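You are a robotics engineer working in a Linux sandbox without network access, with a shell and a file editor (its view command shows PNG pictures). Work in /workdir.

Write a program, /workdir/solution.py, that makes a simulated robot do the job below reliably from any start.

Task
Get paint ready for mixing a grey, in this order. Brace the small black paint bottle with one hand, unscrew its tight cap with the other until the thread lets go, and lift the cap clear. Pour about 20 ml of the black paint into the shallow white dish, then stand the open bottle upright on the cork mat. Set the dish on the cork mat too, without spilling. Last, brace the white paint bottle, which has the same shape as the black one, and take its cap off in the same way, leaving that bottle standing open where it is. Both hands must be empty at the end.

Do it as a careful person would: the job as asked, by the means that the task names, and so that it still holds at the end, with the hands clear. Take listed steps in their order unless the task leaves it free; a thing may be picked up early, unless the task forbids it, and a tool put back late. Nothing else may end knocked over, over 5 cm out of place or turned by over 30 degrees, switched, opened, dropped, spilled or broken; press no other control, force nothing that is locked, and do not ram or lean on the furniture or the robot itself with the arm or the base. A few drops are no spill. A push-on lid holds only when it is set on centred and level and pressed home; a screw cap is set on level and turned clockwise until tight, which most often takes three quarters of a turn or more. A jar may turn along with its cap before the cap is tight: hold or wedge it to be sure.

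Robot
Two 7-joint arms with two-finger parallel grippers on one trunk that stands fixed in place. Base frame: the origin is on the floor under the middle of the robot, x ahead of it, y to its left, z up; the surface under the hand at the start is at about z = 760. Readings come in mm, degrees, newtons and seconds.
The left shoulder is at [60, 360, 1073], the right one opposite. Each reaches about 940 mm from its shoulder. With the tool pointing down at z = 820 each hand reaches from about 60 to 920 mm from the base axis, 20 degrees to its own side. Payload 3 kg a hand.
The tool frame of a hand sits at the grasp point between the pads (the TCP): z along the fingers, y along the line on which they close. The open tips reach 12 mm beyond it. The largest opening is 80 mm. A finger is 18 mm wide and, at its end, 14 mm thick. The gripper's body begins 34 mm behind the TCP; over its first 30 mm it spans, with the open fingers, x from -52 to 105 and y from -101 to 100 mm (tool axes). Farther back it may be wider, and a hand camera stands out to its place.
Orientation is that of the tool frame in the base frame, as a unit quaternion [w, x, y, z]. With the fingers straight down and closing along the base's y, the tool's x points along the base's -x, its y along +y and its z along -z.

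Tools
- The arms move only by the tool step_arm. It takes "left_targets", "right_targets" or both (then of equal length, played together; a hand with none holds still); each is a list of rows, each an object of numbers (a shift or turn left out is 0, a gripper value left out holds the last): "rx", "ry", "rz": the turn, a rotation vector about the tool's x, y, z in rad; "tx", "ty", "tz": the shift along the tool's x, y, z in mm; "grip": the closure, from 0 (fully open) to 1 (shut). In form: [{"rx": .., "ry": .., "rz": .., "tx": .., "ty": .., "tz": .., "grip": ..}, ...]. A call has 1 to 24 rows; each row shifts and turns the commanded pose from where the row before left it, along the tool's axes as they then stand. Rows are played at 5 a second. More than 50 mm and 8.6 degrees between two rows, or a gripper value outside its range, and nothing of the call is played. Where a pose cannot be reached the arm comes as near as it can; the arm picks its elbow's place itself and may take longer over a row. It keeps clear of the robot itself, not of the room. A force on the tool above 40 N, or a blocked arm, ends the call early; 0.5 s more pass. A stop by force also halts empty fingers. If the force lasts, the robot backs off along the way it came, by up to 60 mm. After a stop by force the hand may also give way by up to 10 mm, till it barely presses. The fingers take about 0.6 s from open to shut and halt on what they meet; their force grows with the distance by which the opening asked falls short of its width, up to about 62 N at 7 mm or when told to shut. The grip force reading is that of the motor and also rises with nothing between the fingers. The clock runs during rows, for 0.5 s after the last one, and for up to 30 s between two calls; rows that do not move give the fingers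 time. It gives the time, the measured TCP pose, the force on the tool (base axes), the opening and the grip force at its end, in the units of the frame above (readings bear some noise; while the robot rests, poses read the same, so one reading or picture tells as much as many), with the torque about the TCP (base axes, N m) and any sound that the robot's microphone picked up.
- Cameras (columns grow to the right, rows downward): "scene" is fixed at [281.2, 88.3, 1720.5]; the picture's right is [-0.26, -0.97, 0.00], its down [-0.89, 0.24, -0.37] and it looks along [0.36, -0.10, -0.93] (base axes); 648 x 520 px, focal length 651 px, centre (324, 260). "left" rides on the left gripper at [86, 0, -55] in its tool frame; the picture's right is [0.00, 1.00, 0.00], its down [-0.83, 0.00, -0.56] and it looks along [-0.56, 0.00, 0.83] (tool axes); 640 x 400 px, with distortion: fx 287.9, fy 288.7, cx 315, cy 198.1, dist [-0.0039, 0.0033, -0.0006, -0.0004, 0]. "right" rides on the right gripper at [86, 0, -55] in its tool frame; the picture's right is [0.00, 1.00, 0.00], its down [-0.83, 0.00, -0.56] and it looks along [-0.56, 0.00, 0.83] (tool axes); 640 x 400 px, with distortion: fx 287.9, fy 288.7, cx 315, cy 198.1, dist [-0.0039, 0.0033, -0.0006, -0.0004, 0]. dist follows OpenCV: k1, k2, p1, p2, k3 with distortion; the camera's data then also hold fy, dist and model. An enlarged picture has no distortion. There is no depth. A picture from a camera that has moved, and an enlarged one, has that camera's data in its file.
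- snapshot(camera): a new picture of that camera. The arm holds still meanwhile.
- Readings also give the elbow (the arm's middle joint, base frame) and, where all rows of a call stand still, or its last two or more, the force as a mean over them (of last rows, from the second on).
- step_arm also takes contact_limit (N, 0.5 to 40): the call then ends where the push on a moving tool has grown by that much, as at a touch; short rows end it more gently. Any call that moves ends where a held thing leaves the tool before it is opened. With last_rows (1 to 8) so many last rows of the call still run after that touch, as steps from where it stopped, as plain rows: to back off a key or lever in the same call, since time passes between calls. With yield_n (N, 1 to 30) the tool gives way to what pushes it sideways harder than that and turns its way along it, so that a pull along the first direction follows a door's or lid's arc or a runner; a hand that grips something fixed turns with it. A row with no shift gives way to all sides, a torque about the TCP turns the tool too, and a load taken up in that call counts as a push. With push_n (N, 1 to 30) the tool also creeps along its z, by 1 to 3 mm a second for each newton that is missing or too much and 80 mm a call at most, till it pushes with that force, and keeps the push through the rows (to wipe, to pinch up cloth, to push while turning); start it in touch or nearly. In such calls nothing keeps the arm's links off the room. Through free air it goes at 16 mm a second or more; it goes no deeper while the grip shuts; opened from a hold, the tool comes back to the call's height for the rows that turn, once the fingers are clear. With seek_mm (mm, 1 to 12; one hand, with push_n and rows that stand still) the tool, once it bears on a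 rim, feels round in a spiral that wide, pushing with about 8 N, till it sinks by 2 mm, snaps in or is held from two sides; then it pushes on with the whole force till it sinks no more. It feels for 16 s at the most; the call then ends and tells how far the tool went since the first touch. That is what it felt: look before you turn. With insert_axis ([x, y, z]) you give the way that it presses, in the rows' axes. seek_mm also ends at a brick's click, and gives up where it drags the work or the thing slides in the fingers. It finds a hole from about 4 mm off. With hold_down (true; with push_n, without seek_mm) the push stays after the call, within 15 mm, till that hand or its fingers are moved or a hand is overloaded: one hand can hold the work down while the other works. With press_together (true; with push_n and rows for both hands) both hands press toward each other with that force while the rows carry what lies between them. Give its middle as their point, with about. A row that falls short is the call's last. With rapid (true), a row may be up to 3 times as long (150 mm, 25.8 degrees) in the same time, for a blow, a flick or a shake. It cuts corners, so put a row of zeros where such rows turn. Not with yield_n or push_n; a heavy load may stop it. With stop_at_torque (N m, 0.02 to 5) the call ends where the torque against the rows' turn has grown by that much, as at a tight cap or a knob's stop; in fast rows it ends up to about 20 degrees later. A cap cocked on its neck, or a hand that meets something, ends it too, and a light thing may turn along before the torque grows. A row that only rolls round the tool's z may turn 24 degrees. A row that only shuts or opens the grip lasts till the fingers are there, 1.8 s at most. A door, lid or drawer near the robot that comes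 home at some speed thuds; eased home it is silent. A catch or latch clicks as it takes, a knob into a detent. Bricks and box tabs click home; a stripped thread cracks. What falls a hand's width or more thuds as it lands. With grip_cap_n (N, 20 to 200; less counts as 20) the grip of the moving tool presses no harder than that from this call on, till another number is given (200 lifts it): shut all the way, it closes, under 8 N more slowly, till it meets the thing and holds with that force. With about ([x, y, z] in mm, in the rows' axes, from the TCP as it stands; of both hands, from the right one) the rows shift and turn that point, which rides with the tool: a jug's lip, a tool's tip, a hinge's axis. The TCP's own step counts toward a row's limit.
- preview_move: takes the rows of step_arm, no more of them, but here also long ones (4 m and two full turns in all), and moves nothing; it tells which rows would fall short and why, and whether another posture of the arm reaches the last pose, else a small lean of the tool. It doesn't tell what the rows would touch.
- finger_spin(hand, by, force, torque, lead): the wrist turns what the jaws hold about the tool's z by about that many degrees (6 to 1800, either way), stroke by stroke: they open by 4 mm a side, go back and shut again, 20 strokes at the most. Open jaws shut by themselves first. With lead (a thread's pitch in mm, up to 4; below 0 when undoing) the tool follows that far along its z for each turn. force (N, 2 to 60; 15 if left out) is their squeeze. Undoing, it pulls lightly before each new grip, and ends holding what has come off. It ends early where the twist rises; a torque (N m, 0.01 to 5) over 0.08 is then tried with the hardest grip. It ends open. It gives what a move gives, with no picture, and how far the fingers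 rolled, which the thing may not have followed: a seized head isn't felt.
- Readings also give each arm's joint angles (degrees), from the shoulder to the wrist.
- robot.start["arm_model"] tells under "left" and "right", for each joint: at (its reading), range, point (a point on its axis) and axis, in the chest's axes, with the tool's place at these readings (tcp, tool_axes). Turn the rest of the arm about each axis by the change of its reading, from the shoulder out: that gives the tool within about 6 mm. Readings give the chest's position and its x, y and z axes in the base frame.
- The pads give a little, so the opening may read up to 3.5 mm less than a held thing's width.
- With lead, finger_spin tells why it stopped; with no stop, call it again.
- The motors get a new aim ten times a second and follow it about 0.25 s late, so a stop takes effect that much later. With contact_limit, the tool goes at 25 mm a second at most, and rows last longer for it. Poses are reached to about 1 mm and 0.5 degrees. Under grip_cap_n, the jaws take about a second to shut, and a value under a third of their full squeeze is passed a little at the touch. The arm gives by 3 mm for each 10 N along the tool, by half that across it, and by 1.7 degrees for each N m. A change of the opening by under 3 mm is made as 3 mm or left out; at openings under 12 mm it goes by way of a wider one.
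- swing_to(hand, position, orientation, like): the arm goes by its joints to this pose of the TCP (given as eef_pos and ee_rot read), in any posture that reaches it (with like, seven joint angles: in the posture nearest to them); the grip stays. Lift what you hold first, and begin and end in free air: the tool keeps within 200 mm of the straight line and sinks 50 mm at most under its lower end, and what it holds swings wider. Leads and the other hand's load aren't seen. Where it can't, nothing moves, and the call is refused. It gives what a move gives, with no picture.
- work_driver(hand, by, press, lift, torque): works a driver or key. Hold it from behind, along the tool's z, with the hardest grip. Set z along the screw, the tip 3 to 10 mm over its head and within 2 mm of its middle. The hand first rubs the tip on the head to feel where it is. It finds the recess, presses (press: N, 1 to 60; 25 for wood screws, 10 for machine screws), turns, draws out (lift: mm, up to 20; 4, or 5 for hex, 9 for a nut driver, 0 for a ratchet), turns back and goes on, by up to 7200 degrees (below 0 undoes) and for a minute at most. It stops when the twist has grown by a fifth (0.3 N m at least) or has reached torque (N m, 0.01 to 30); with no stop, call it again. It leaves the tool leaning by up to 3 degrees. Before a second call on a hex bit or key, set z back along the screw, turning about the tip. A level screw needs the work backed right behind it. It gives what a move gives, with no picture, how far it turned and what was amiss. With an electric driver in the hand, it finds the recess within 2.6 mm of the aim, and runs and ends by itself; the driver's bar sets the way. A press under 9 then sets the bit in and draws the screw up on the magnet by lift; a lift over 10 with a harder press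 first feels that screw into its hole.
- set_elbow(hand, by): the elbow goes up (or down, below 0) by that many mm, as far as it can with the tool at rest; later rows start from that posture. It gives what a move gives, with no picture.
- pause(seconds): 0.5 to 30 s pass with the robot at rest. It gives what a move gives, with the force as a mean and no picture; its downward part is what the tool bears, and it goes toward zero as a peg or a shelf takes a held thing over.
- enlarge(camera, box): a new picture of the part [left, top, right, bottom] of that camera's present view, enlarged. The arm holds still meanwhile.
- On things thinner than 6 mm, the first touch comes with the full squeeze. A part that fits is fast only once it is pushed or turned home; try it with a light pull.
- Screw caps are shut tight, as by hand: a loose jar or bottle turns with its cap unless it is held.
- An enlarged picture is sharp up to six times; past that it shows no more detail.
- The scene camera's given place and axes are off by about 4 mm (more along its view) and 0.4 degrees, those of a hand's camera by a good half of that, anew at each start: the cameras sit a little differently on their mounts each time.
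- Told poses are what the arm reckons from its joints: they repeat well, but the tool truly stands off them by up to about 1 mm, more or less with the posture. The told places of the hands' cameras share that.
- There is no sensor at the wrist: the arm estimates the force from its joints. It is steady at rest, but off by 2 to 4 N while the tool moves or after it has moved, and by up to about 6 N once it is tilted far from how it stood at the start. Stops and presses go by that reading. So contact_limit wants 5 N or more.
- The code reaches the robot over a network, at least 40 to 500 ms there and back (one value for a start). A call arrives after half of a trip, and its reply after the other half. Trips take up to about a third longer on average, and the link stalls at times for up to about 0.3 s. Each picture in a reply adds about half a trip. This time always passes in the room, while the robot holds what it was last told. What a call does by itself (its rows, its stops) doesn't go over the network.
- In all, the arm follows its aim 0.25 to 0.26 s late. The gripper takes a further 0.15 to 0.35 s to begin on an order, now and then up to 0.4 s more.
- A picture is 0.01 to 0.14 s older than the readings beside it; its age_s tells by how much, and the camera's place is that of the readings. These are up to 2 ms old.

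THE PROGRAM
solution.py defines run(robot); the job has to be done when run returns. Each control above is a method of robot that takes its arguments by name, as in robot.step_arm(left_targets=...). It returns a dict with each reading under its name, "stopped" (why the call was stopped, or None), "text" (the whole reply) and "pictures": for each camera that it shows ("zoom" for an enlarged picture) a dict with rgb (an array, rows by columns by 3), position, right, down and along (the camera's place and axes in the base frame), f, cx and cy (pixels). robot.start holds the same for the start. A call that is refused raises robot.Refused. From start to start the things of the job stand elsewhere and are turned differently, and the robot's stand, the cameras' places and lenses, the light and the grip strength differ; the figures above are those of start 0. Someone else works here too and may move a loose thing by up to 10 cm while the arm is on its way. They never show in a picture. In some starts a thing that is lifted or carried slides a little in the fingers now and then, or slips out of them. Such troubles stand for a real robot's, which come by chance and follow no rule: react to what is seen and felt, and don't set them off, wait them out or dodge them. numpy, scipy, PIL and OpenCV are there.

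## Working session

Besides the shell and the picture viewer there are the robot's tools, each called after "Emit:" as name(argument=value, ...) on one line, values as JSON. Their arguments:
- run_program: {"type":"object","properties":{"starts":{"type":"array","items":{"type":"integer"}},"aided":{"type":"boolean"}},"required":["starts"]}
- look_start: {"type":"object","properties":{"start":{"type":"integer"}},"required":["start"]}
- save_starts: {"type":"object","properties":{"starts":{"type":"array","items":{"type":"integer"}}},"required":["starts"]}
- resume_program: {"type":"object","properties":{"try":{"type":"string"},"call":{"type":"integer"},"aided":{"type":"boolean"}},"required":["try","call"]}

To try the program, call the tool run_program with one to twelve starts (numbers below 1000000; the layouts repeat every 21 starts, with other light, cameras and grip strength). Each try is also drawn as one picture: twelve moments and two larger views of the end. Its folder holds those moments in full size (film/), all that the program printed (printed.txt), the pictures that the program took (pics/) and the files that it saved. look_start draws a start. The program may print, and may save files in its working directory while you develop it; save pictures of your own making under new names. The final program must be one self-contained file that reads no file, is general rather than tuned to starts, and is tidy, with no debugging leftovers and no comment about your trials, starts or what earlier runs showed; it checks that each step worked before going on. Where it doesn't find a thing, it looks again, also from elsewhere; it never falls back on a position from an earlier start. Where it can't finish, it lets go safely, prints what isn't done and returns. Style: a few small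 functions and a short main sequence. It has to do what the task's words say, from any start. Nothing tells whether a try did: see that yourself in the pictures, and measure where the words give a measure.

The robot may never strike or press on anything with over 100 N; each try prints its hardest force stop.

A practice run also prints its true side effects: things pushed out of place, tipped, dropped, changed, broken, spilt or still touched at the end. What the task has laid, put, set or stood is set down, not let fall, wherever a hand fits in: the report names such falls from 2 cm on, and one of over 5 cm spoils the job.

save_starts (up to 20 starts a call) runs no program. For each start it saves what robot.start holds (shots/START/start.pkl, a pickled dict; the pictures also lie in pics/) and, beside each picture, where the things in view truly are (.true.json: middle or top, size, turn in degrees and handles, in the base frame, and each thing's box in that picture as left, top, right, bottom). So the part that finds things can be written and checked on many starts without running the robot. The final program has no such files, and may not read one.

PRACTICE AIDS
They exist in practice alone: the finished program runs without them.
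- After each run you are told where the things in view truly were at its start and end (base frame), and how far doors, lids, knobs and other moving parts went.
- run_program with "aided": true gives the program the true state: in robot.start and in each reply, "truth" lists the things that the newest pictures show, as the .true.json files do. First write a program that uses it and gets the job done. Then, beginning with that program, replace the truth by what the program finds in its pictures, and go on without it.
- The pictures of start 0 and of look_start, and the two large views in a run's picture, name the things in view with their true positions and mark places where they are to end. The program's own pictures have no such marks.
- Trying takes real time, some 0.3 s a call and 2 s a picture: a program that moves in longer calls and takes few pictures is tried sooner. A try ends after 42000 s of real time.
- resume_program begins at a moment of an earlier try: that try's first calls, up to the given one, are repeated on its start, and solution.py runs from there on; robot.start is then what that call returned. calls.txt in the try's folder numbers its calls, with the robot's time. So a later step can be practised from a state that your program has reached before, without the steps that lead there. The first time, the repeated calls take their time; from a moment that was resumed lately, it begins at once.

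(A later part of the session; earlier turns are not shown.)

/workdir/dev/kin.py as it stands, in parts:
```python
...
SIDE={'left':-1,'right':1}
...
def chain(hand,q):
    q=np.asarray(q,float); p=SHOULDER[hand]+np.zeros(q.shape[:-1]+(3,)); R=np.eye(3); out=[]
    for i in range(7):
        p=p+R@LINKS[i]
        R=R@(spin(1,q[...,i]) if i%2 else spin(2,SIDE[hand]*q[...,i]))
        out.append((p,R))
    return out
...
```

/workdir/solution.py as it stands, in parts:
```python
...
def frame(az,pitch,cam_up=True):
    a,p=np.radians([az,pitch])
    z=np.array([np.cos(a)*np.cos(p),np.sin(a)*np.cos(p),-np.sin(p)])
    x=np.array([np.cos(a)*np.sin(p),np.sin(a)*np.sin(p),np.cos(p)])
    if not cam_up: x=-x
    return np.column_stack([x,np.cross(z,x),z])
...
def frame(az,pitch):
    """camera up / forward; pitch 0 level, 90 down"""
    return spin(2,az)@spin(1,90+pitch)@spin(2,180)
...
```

View /workdir/pics/z.png

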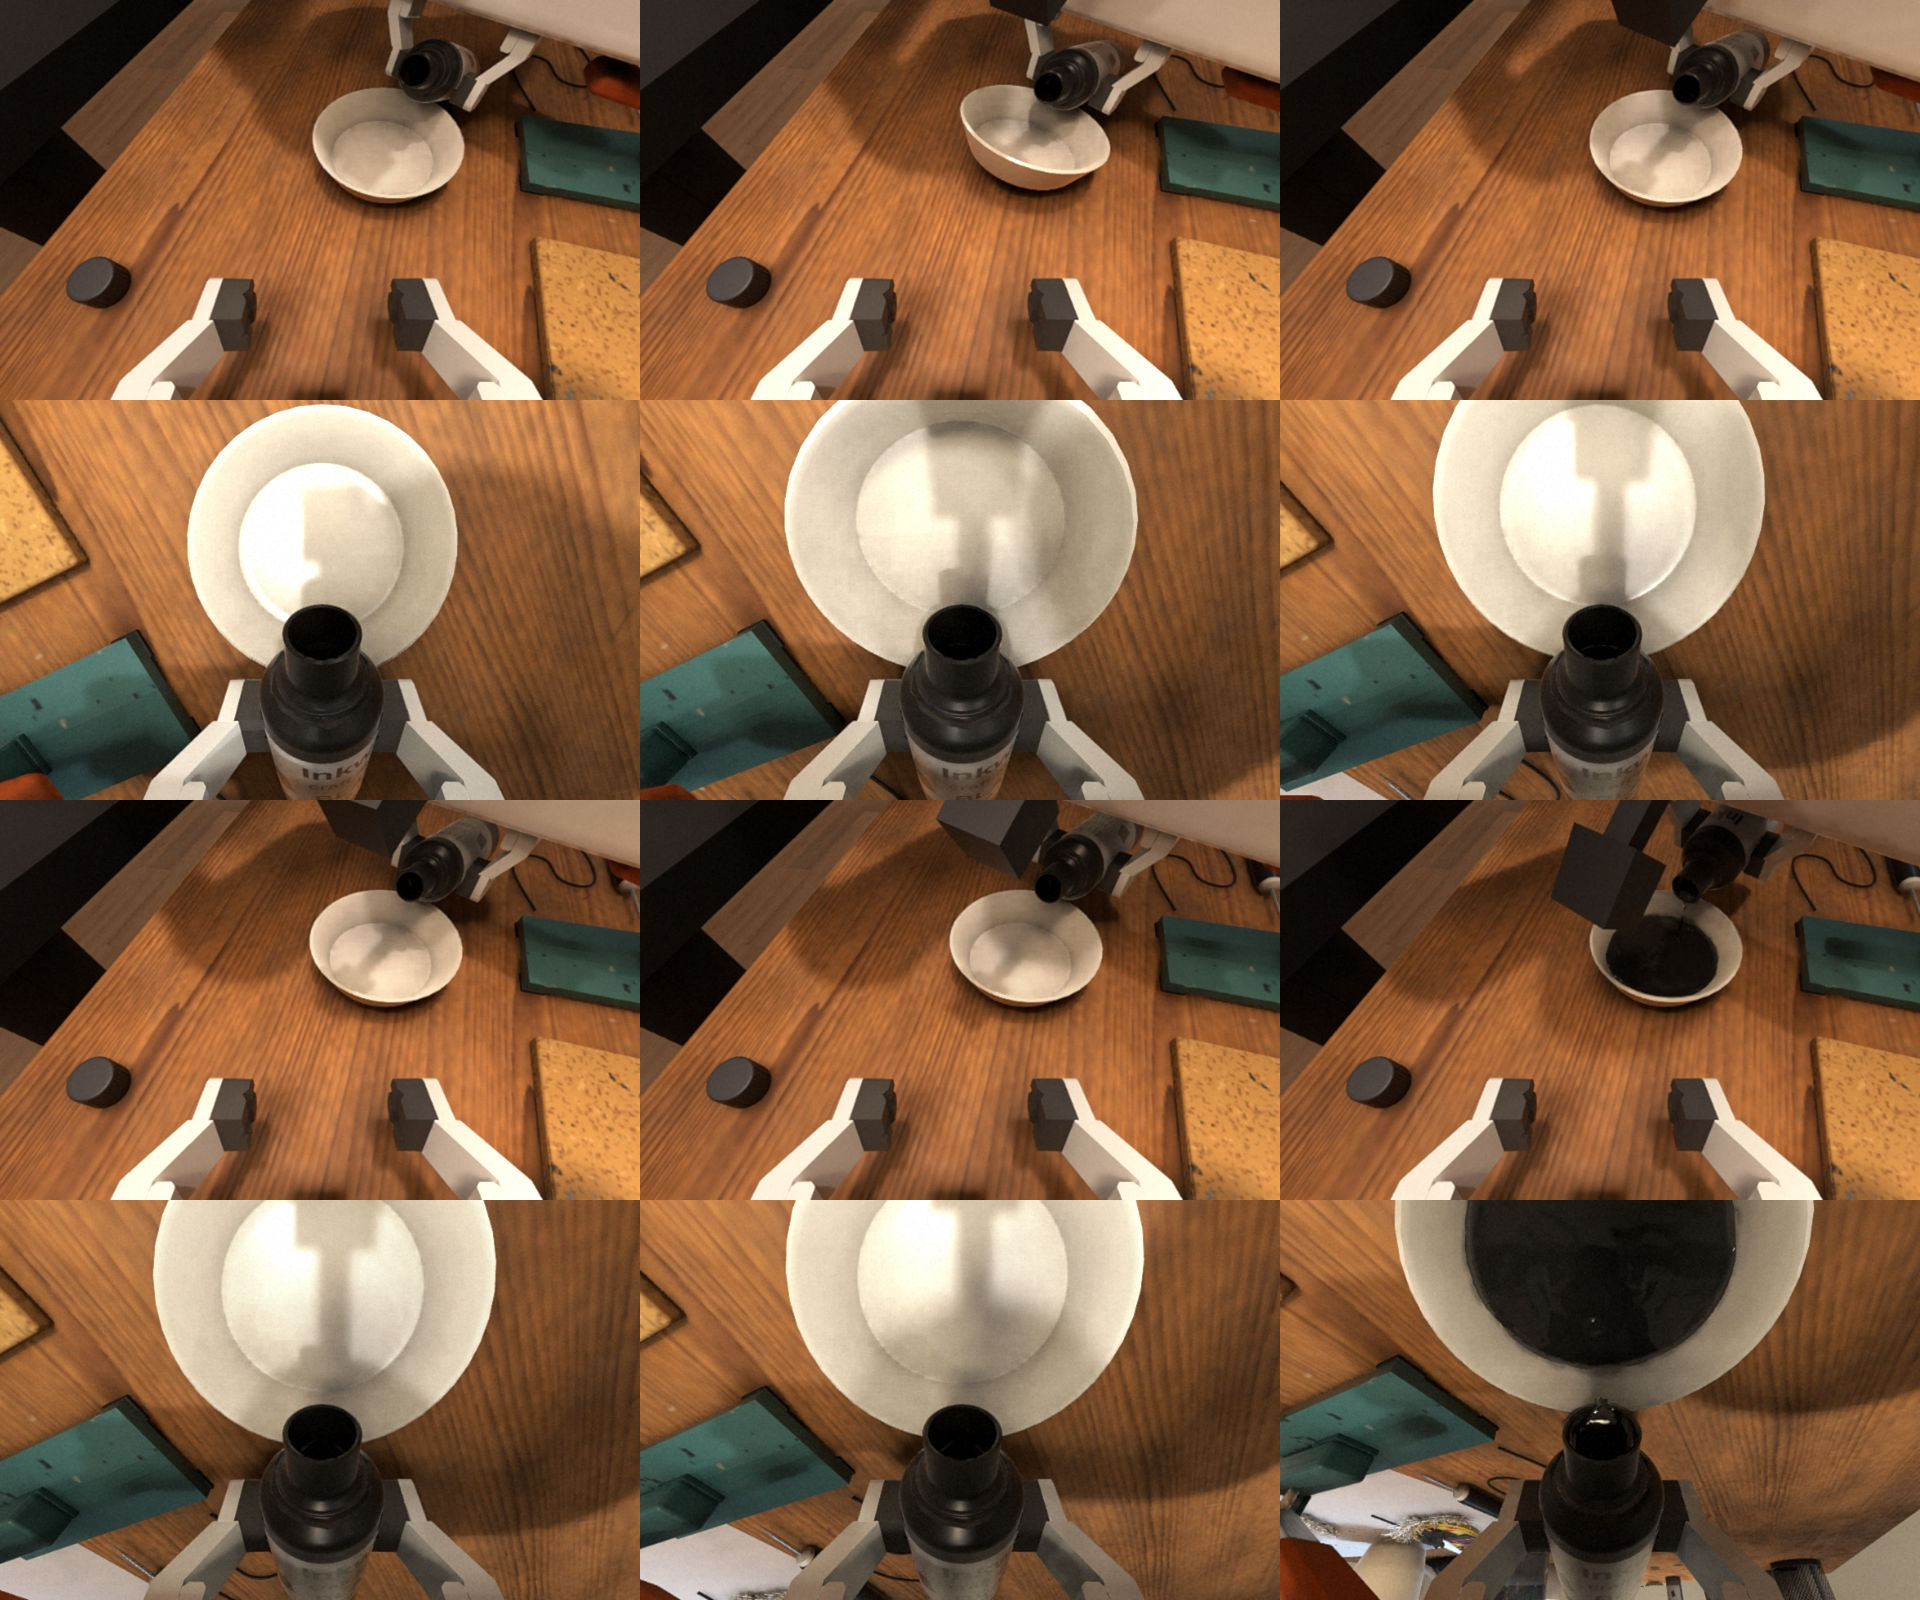

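```bash
cd /workdir; python3 - <<'E'
import pickle,numpy as np,cv2
rows=[]
for c in 'RL':
    ims=[]
    for T in (90,95,100):
        p,_=pickle.load(open(f'/workdir/runs/006_start16/{c}{T:03d}.pkl','rb')); a=p['rgb']
        if c=='R': a=cv2.resize(a[50:210,260:516],(640,400),interpolation=cv2.INTER_CUBIC)
        ims.append(a)
    rows.append(np.hstack(ims))
cv2.imwrite('/workdir/pics/z.png',np.vstack(rows)[:,:,::-1])
E
ls runs/006_start16/pics | tail -8; tail -5 runs/006_start16/calls.txt; grep -n "" runs/006_start16/calls.txt | sed -n 30,48p
```

```text
119_right.json
119_right.png
120_left.json
120_left.png
123_right.json
123_right.png
124_left.json
124_left.png
96 143.1 s snapshot
97 144.6 s step_arm
98 146.9 s pause
99 147.2 s snapshot
100 147.8 s snapshot
30:30 54.5 s step_arm
31:31 55.9 s step_arm
32:32 58.0 s step_arm
33:33 60.4 s step_arm
34:34 61.9 s step_arm
35:35 63.5 s step_arm
36:36 63.9 s snapshot
37:37 64.4 s snapshot
38:38 66.2 s step_arm
39:39 68.0 s step_arm
40:40 71.0 s step_arm
41:41 72.4 s step_arm
42:42 74.3 s step_arm
43:43 74.6 s snapshot
44:44 78.1 s swing_to
45:45 78.4 s snapshot
46:46 80.4 s step_arm
47:47 83.5 s step_arm
48:48 85.9 s step_arm
```

View /workdir/pics/z.png

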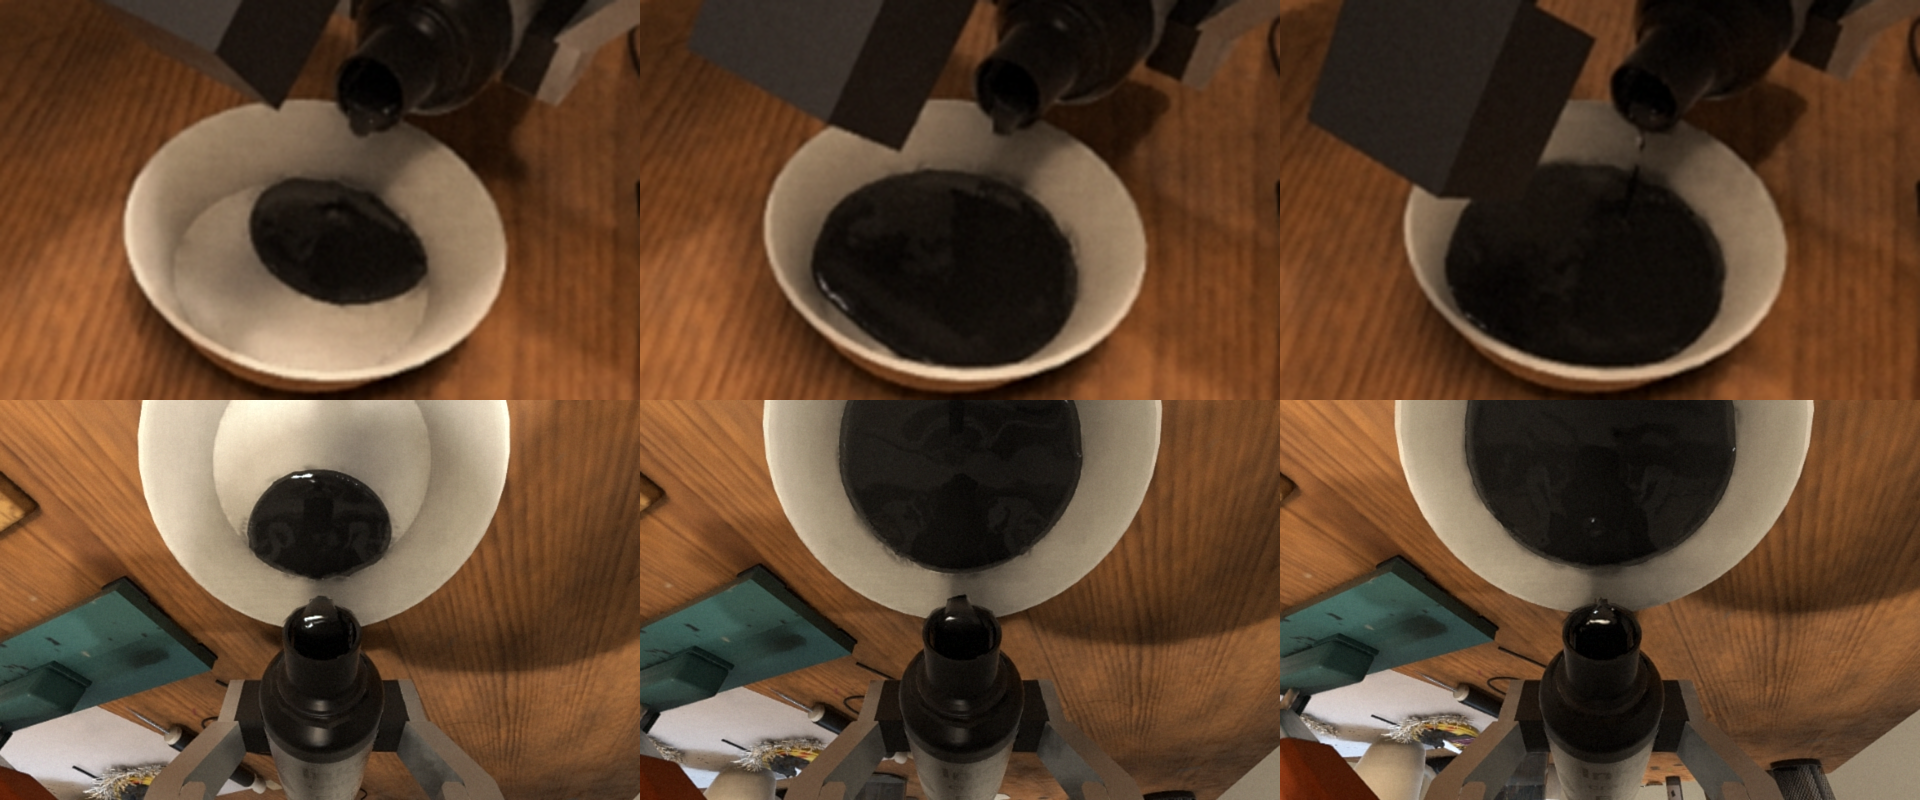

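```bash
cd /workdir/dev; cat > t4.py <<'E'
from kin import *
data=[('right',[10.0, 6.3, 5.4, 106.9, -0.6, 66.8, 15.6],[105.6, 52.3, -66.5, 140.6, 117.8, 19.9, -56.3]),
('right',[105.6, 52.3, -66.5, 140.6, 117.8, 19.9, -56.3],[124.7, 62.5, -68.1, 150.3, 145.6, 19.4, -65.3]),
('left',[-2.5, -6.1, 0.9, 130.9, 0.1, 55.2, -1.5],[9.0, -6.0, 15.1, 128.6, 1.9, 57.2, 23.2]),
('left',[9.0, -6.0, 15.1, 128.6, 1.9, 57.2, 23.2],[7.1, -6.0, 17.2, 128.4, 2.0, 57.6, 67.8]),
('left',[-18.0, 7.3, 10.4, 147.1, 79.1, 85.3, 25.9],[-20.8, 33.8, 13.1, 138.0, 77.8, 76.6, 10.4]),
('left',[-20.8, 33.8, 13.1, 138.0, 77.8, 76.6, 10.4],[-15.9, 34.7, 18.4, 137.8, 86.2, 71.9, 9.6]),
('right',[60.5, 13.2, -12.3, 125.1, 52.6, 28.1, 95.0],[58.3, 25.3, -6.9, 119.1, 62.8, 22.9, 86.4]),
('right',[59.1, 29.2, -6.9, 116.2, 66.4, 22.7, 83.8],[96.4, 39.6, -40.0, 116.2, 85.1, 15.0, 118.4]),
('right',[96.4, 39.6, -40.0, 116.2, 85.1, 15.0, 118.4],[88.4, 35.7, -37.5, 115.7, 84.5, 30.0, 86.2]),
('right',[88.4, 35.7, -37.5, 115.7, 84.5, 30.0, 86.2],[74.3, 40.5, -34.3, 100.6, 59.4, 64.7, 48.8]),
('right',[83.7, 42.7, -46.8, 100.9, 66.5, 71.5, 47.9],[91.0, 31.8, -58.5, 122.4, 73.0, 58.7, 56.6]),
('right',[91.0, 31.8, -58.5, 122.4, 73.0, 58.7, 56.6],[86.1, 30.8, -56.4, 142.9, 85.1, 54.2, 30.4]),
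('right',[82.7, 34.9, -52.3, 141.1, 88.6, 55.2, 27.5],[101.0, -8.1, -77.2, 151.4, 40.3, 35.3, 59.4]),
('left',[-17.1, 21.5, 20.5, 143.6, 87.3, 74.3, 16.6],[-4.1, 43.8, 22.2, 105.6, 66.5, 78.1, 35.9]),
('left',[-4.1, 43.8, 22.2, 105.6, 66.5, 78.1, 35.9],[6.6, 34.6, 15.5, 111.3, 54.7, 56.3, 44.6]),
('left',[6.6, 34.6, 15.5, 111.3, 54.7, 56.3, 44.6],[24.0, 33.6, 4.5, 115.0, 34.7, 35.4, 63.8]),
('left',[24.0, 33.6, 4.5, 115.0, 34.7, 35.4, 63.8],[60.1, 34.9, -26.0, 114.1, -5.1, 38.3, 107.0])]
def jac(h,q):
    c=chain(h,q); p=c[-1][0]
    ax=np.array([R[:,1] if i%2 else SIDE[h]*R[:,2] for i,(o,R) in enumerate(c)])
    return np.vstack([np.cross(ax,p-np.array([o for o,R in c])).T/1000,ax.T]),c[-1]
for h,a,b in data:
    p0,R0=chain(h,a)[-1]; p1,R1=chain(h,b)[-1]; rv=Rot.from_matrix(R0.T@R1).as_rotvec(); q=np.array(a)
    for t in np.linspace(0,1,60):
        for k in range(2):
            J,(p,R)=jac(h,q)
            e=np.r_[(p0+t*(p1-p0)-p)/1000,Rot.from_matrix(R0@Rot.from_rotvec(t*rv).as_matrix()@R.T).as_rotvec()]
            q=q+np.degrees(np.linalg.pinv(J)@e)
    print(h,(q-b).round(0),'elbow err',(chain(h,q)[3][0]-chain(h,b)[3][0]).round(0))
E
python3 t4.py
```

```text
right [ -86.  -38.   63.   -3. -241.  -11.  193.] elbow err [ 152. -233.  118.]
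right [ 0.  0.  0.  0. -0.  0.  1.] elbow err [-1.  0. -2.]
left [-0. -0.  0. -0.  0.  0. -0.] elbow err [-0. -0. -0.]
left [-0. -0.  0. -0.  0.  0. -0.] elbow err [-0. -0. -0.]
left [ 4. -0. -4. -0.  1.  2. -0.] elbow err [  2. -12.   1.]
left [-0.  0.  0.  0. -0. -0.  0.] elbow err [-0.  0. -0.]
right [ 1.  0. -1. -0.  0.  0. -0.] elbow err [-1.  1. -0.]
right [-21.  -7.  23.   2. -18. -12.   8.] elbow err [ 57. -32.  21.]
right [ 0.  0. -0. -0.  0.  0. -0.] elbow err [-1.  0. -0.]
right [ 1.  0. -1. -0.  1.  1. -0.] elbow err [-2.  2. -1.]
right [-1. -1.  1.  0. -1. -1.  0.] elbow err [ 3. -4.  3.]
right [ 0.  0. -0. -0.  0.  0. -0.] elbow err [-1.  1. -1.]
right [ 22.  17. -21.  -2.  18.  12. -12.] elbow err [-34.  84.  -1.]
left [ 0. -0. -0. -0.  0.  0. -0.] elbow err [-0. -0.  0.]
left [ 0. -0. -0. -0.  0.  0. -0.] elbow err [-0. -0.  0.]
left [ 0. -0. -0. -0.  0.  0. -0.] elbow err [-0. -0.  0.]
left [-0. -0.  0. -0. -0.  0.  0.] elbow err [1. 1. 0.]
```

```bash
mkdir -p /workdir/src; cd /workdir/src; cat > a_head.py <<'E'
"""Get paint ready for mixing a grey: uncap, pour, set on the mat, uncap the second bottle.

Lengths are in mm and angles in degrees. A pose is a 4 x 4 matrix in the base frame.
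"""
from dataclasses import dataclass, field

import cv2
import numpy as np
from scipy import ndimage, optimize
from scipy.sparse.csgraph import dijkstra
from scipy.spatial.transform import Rotation

TABLE = 760.0
X, Y, Z = np.eye(3)
HANDS = ("right", "left")
OTHER = {"right": "left", "left": "right"}


class Failed(Exception):
    """The job cannot go on."""


class Retry(Exception):
    """A step was broken off safely and may be tried again after a new look."""


# ---------------------------------------------------------------- geometry

def norm(v):
    return np.linalg.norm(v, axis=-1)


def unit(v):
    return v / norm(v)[..., None]


def turn(axis, degrees):
    """Rotation matrices about axis 0, 1 or 2."""
    c, s = np.cos(np.radians(degrees)), np.sin(np.radians(degrees))
    i, j = (axis + 1) % 3, (axis + 2) % 3
    rot = np.zeros(np.shape(c) + (3, 3))
    rot[..., axis, axis] = 1
    rot[..., i, i], rot[..., j, j], rot[..., j, i], rot[..., i, j] = c, c, s, -s
    return rot


def pose(place=(0, 0, 0), rot=np.eye(3)):
    out = np.eye(4)
    out[:3, :3], out[:3, 3] = rot, place
    return out


def shifted(frame, by):
    return pose(by) @ frame


def apply(frame, points):
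    return np.asarray(points) @ frame[:3, :3].T + frame[:3, 3]


def heading(degrees):
    return turn(2, degrees)[..., 0]


def bearing(v):
    return np.degrees(np.arctan2(v[1], v[0]))


def pointing(azimuth, pitch):
    """Tool axes with the fingers `pitch` under the level, closing level, camera on top."""
    return turn(2, azimuth) @ turn(1, 90 + pitch) @ turn(2, 180)


def rotvec(rot):
    return Rotation.from_matrix(rot).as_rotvec()


def line(keys, step, degrees):
    """Poses along straight lines through the key poses, after the first."""
    out = []
    for a, b in zip(keys, keys[1:]):
        shift, twist = b[:3, 3] - a[:3, 3], rotvec(a[:3, :3].T @ b[:3, :3])
        n = int(np.ceil(max(norm(shift) / step, np.degrees(norm(twist)) / degrees, 1) - 1e-6))
        parts = np.arange(1, n + 1)[:, None] / n
        rots = a[:3, :3] @ Rotation.from_rotvec(parts * twist).as_matrix()
        out += [pose(p, r) for p, r in zip(a[:3, 3] + parts * shift, rots)]
    return out


E
cat > b_arm.py <<'E'
# ---------------------------------------------------------------- the arms' kinematics and shape

SIDE = {"right": 1, "left": -1}
SHOULDER = {"right": np.array([60, -360, 1073.0]), "left": np.array([60, 360, 1073.0])}
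LINKS = np.array([[0, 0, 0]] * 3 + [[82.5, 0, 316], [-82.5, 0, 384], [0, 0, 0], [-88, 0, 207]])
JOINT_LOW = np.array([-164, -99, -164, 20, -164, -33, -209])
JOINT_HIGH = np.array([164, 99, 164, 168, 164, 179, 119])
LENS = pose([86, 0, -55], turn(1, -34.05) @ turn(2, 90))


def beads(first, last, radius, count):
    """A row of spheres (x, y, z, radius)."""
    return np.c_[np.linspace(first, last, count), np.full(count, radius)]


SHAPE = [
    beads([0, 0, -270], [0, 0, -90], 85, 3),
    beads([0, -65, 0], [0, 65, 0], 75, 2),
    beads([0, 0, 110], [0, 0, 230], 75, 2),
    beads([0, -55, 0], [0, 55, 0], 75, 2),
    np.r_[beads([0, 0, -290], [0, 0, -210], 72, 2), beads([0, 60, -150], [0, 85, -70], 58, 3),
          beads([0, 0, 0], [0, 75, 0], 68, 3)],
    beads([-88, 0, -42], [-88, 0, 70], 52, 4),
    np.r_[beads([0, -60, -128], [0, -60, -128], 32, 1), beads([0, -82, -54], [0, 82, -54], 24, 7),
          beads([0, -82, -83], [0, 82, -83], 24, 7), beads([-34, -8, -63], [-34, 8, -63], 20, 2),
          beads([92, 0, -65], [92, 0, -65], 22, 1), beads([58, 0, -81], [58, 0, -81], 12, 1)],
]
LINK_OF = np.concatenate([[i] * len(part) for i, part in enumerate(SHAPE)])
RADII = np.concatenate(SHAPE)[:, 3]


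def fingers(gap):
    """Spheres round the fingers, in the tool frame."""
    tip, root = gap / 2 + 7, gap / 2 + 14
    return np.r_[beads([0, -tip, 2], [0, tip, 2], 12, 2), beads([0, -root, -20], [0, root, -20], 15, 2)]


def chain(hand, q):
    """Origin and axes of every link for postures q; the last is the tool's."""
    q = np.asarray(q, float)
    origin, rot, links = SHOULDER[hand] + np.zeros(q.shape[:-1] + (3,)), np.eye(3), []
    for i in range(7):
        origin = origin + rot @ LINKS[i]
        rot = rot @ (turn(1, q[..., i]) if i % 2 else turn(2, SIDE[hand] * q[..., i]))
        links.append((origin, rot))
    return links


def placed(link, points):
    origin, rot = link
    return origin[..., None, :] + points @ np.swapaxes(rot, -1, -2)


def spheres(hand, links):
    """Centres of the spheres that cover an arm; the left arm mirrors the right."""
    return np.concatenate([placed(link, part[:, :3] * [1, SIDE[hand], 1])
                           for link, part in zip(links, SHAPE)], axis=-2)


def slack(q):
    """How far postures are from a joint limit."""
    return np.minimum(q - JOINT_LOW, JOINT_HIGH - q).min(-1)


def postures(hand, tool):
    """Sampled postures that put the tool at a pose."""
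    s, q7 = SIDE[hand], np.arange(-203.0, 115, 3)
    wrist = tool[:3, :3] @ turn(2, -s * q7)
    reach = np.einsum("nji,nj->ni", wrist, tool[:3, 3] - wrist @ LINKS[6] - SHOULDER[hand])
    upper, fore = norm(LINKS[3]), norm(LINKS[4])
    kink = np.arctan2(LINKS[3, 0], LINKS[3, 2]) - np.arctan2(LINKS[4, 0], LINKS[4, 2])
    found = []
    with np.errstate(invalid="ignore"):
        q4 = np.degrees(kink + np.arccos((norm(reach) ** 2 - upper ** 2 - fore ** 2) / (2 * upper * fore)))
        span = LINKS[3] @ turn(1, q4) + LINKS[4]
        bend = np.arccos(span[:, 2] / np.hypot(reach[:, 0], reach[:, 2]))
        for sign in (1, -1):
            q6 = (np.degrees(sign * bend - np.arctan2(reach[:, 0], reach[:, 2])) + 107) % 360 - 107
            seen = np.einsum("nij,nj->ni", turn(1, q6), reach)
            q5 = (bearing(span.T) - bearing(seen.T) + 180) % 360 - 180
            arm = wrist @ turn(1, -q6) @ turn(2, -q5) @ turn(1, -q4)
            for flip in (1, -1):
                q1 = bearing(flip * arm[:, :, 2].T)
                q2 = flip * np.degrees(np.arccos(arm[:, 2, 2]))
                q3 = bearing([-flip * arm[:, 2, 0], flip * arm[:, 2, 1]])
                found.append(np.c_[s * q1, q2, s * q3, q4, s * q5, q6, q7])
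        q = np.concatenate(found)
        return q[(slack(q) > 6) & (np.abs(q[:, [0, 2]]).max(1) < 125)]


def follow(hand, q, tool):
    """Postures after a short straight move to a pose, as the arm makes it; NaN where it cannot."""
    start = q
    for _ in range(3):
        links = chain(hand, q)
        tcp, rot = links[-1]
        axes = np.stack([r[..., 1] if i % 2 else SIDE[hand] * r[..., 2] for i, (_, r) in enumerate(links)], 1)
        levers = tcp[:, None] - np.stack([origin for origin, _ in links], 1)
        jac = np.concatenate([np.cross(axes, levers) / 500, axes], -1)
        error = np.c_[(tool[:3, 3] - tcp) / 500, np.cross(rot, tool[:3, :3], axis=-2).sum(-1) / 2]
        gram = np.swapaxes(jac, 1, 2) @ jac + 1e-5 * np.eye(6)
        q = q + np.degrees(jac @ np.linalg.solve(gram, error[..., None]))[..., 0]
    return np.where(((norm(error) < 0.004) & (np.abs(q - start).max(1) < 22))[:, None], q, np.nan)


E
cat > ../dev/survey1.py <<'E'
def quaternion(rot):
    x,y,z,w=Rotation.from_matrix(rot).as_quat(); return [float(w),float(x),float(y),float(z)]
def eye(place,target):
    along=unit(np.subtract(target,place,dtype=float)); right=unit(np.cross(X,along)); 
    return pose(place,np.c_[right,np.cross(along,right),along])@np.linalg.inv(LENS)
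def run(robot):
    import pickle
    last=robot.start; out=[(c,p,{k:v for k,v in last.items() if k not in('pictures','text')}) for c,p in robot.start['pictures'].items()]
    def go(h,place,target):
        nonlocal last
        T=eye(place,target); q=postures(h,T); q=q[norm(q-last[h+'_joint angles']).argmin()]
        last=robot.swing_to(hand=h,position=T[:3,3].tolist(),orientation=quaternion(T[:3,:3]),like=q.tolist())
        print(h,q.round(0),last[h+'_joint angles'],last['stopped'],last['time_s'])
    def snap(c):
        out.append((c,robot.snapshot(camera=c)['pictures'][c],{k:v for k,v in last.items() if k not in('pictures','text')}))
    go('left',[400,470,1180],[580,230,760])
    for h in HANDS:
        s=-SIDE[h]
        go(h,[430,s*40,1160],[560,s*40,760]); snap(h)
        go(h,[620,s*300,1160],[660,s*300,760]); snap(h)
        go(h,[400,s*470,1180],[580,s*230,760]); snap(h)
    snap('scene')
    pickle.dump(out,open('survey.pkl','wb'))
E
cd ..; cat src/a_head.py src/b_arm.py dev/survey1.py > solution.py; python3 - <<'E'
exec(open('/workdir/solution.py').read())
print(LENS.round(2))
for pl,t in (([430,-40,1160],[560,-40,760]),([620,-300,1160],[660,-300,760]),([400,-470,1180],[580,-230,760])):
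    T=eye(pl,t); q=postures('right',T); print(T.round(2),len(q),q[norm(q-[0,0,0,120,0,60,0]).argmin()].round(0))
E
```

```text
[[  0.    -0.83  -0.56  86.  ]
 [  1.     0.     0.     0.  ]
 [  0.    -0.56   0.83 -55.  ]
 [  0.     0.     0.     1.  ]]
[[-9.60000e-01  0.00000e+00 -2.80000e-01  4.97450e+02]
 [ 0.00000e+00  1.00000e+00  0.00000e+00 -4.00000e+01]
 [ 2.80000e-01  0.00000e+00 -9.60000e-01  1.08337e+03]
 [ 0.00000e+00  0.00000e+00  0.00000e+00  1.00000e+00]] 44 [ 29.   7.   5. 106.   8.  81.  31.]
[[-8.80000e-01  0.00000e+00 -4.70000e-01  6.69580e+02]
 [ 0.00000e+00  1.00000e+00  0.00000e+00 -3.00000e+02]
 [ 4.70000e-01  0.00000e+00 -8.80000e-01  1.07077e+03]
 [ 0.00000e+00  0.00000e+00  0.00000e+00  1.00000e+00]] 25 [  7.  33.  -3.  69.   4. 106.   4.]
[[-9.70000e-01  0.00000e+00 -2.40000e-01  4.70600e+02]
 [-1.20000e-01  8.70000e-01  4.80000e-01 -4.33420e+02]
 [ 2.00000e-01  5.00000e-01 -8.40000e-01  1.11599e+03]
 [ 0.00000e+00  0.00000e+00  0.00000e+00  1.00000e+00]] 66 [ -2. -11. -17. 123.  19.  91. -26.]
```

```bash
cd /workdir; python3 - <<'E'
import pickle,numpy as np,cv2
def ray(p,u,v):
    d=p['along']+p['right']*(u-p['cx'])/p['f']+p['down']*(v-p['cy'])/p['f']; return p['position'],d/np.linalg.norm(d)
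def tri(rs):
    A=sum(np.eye(3)-np.outer(d,d) for o,d in rs); b=sum((np.eye(3)-np.outer(d,d))@o for o,d in rs); x=np.linalg.solve(A,b)
    return x,[np.linalg.norm(np.cross(x-o,d)) for o,d in rs],[np.linalg.norm(x-o) for o,d in rs]
S=lambda s:pickle.load(open(f'shots/{s}/start.pkl','rb'))['pictures']['scene']
def rel(r,m): return r[0]-np.array([*m,0]),r[1]
p,_=pickle.load(open('runs/003_start0/side1.pkl','rb'))
print('left',tri([rel(ray(S(7),405,465),(745,-85)),rel(ray(p,180,305),(745,-35))]))
print('right',tri([rel(ray(S(15),310,130),(795,-85)),rel(ray(S(12),690,105),(795,-85))]))
E
```

```text
left (array([ 145.62630576,  651.66668683, 1450.37364219]), [np.float64(18.948574550563055), np.float64(18.948574550562977)], [np.float64(855.6350171499635), np.float64(952.8601191238308)])
right (array([-195.64800602, -167.638668  , 1588.35744891]), [np.float64(4.963956435598058), np.float64(4.963956435598123)], [np.float64(562.9644763884677), np.float64(639.430227325919)])
```

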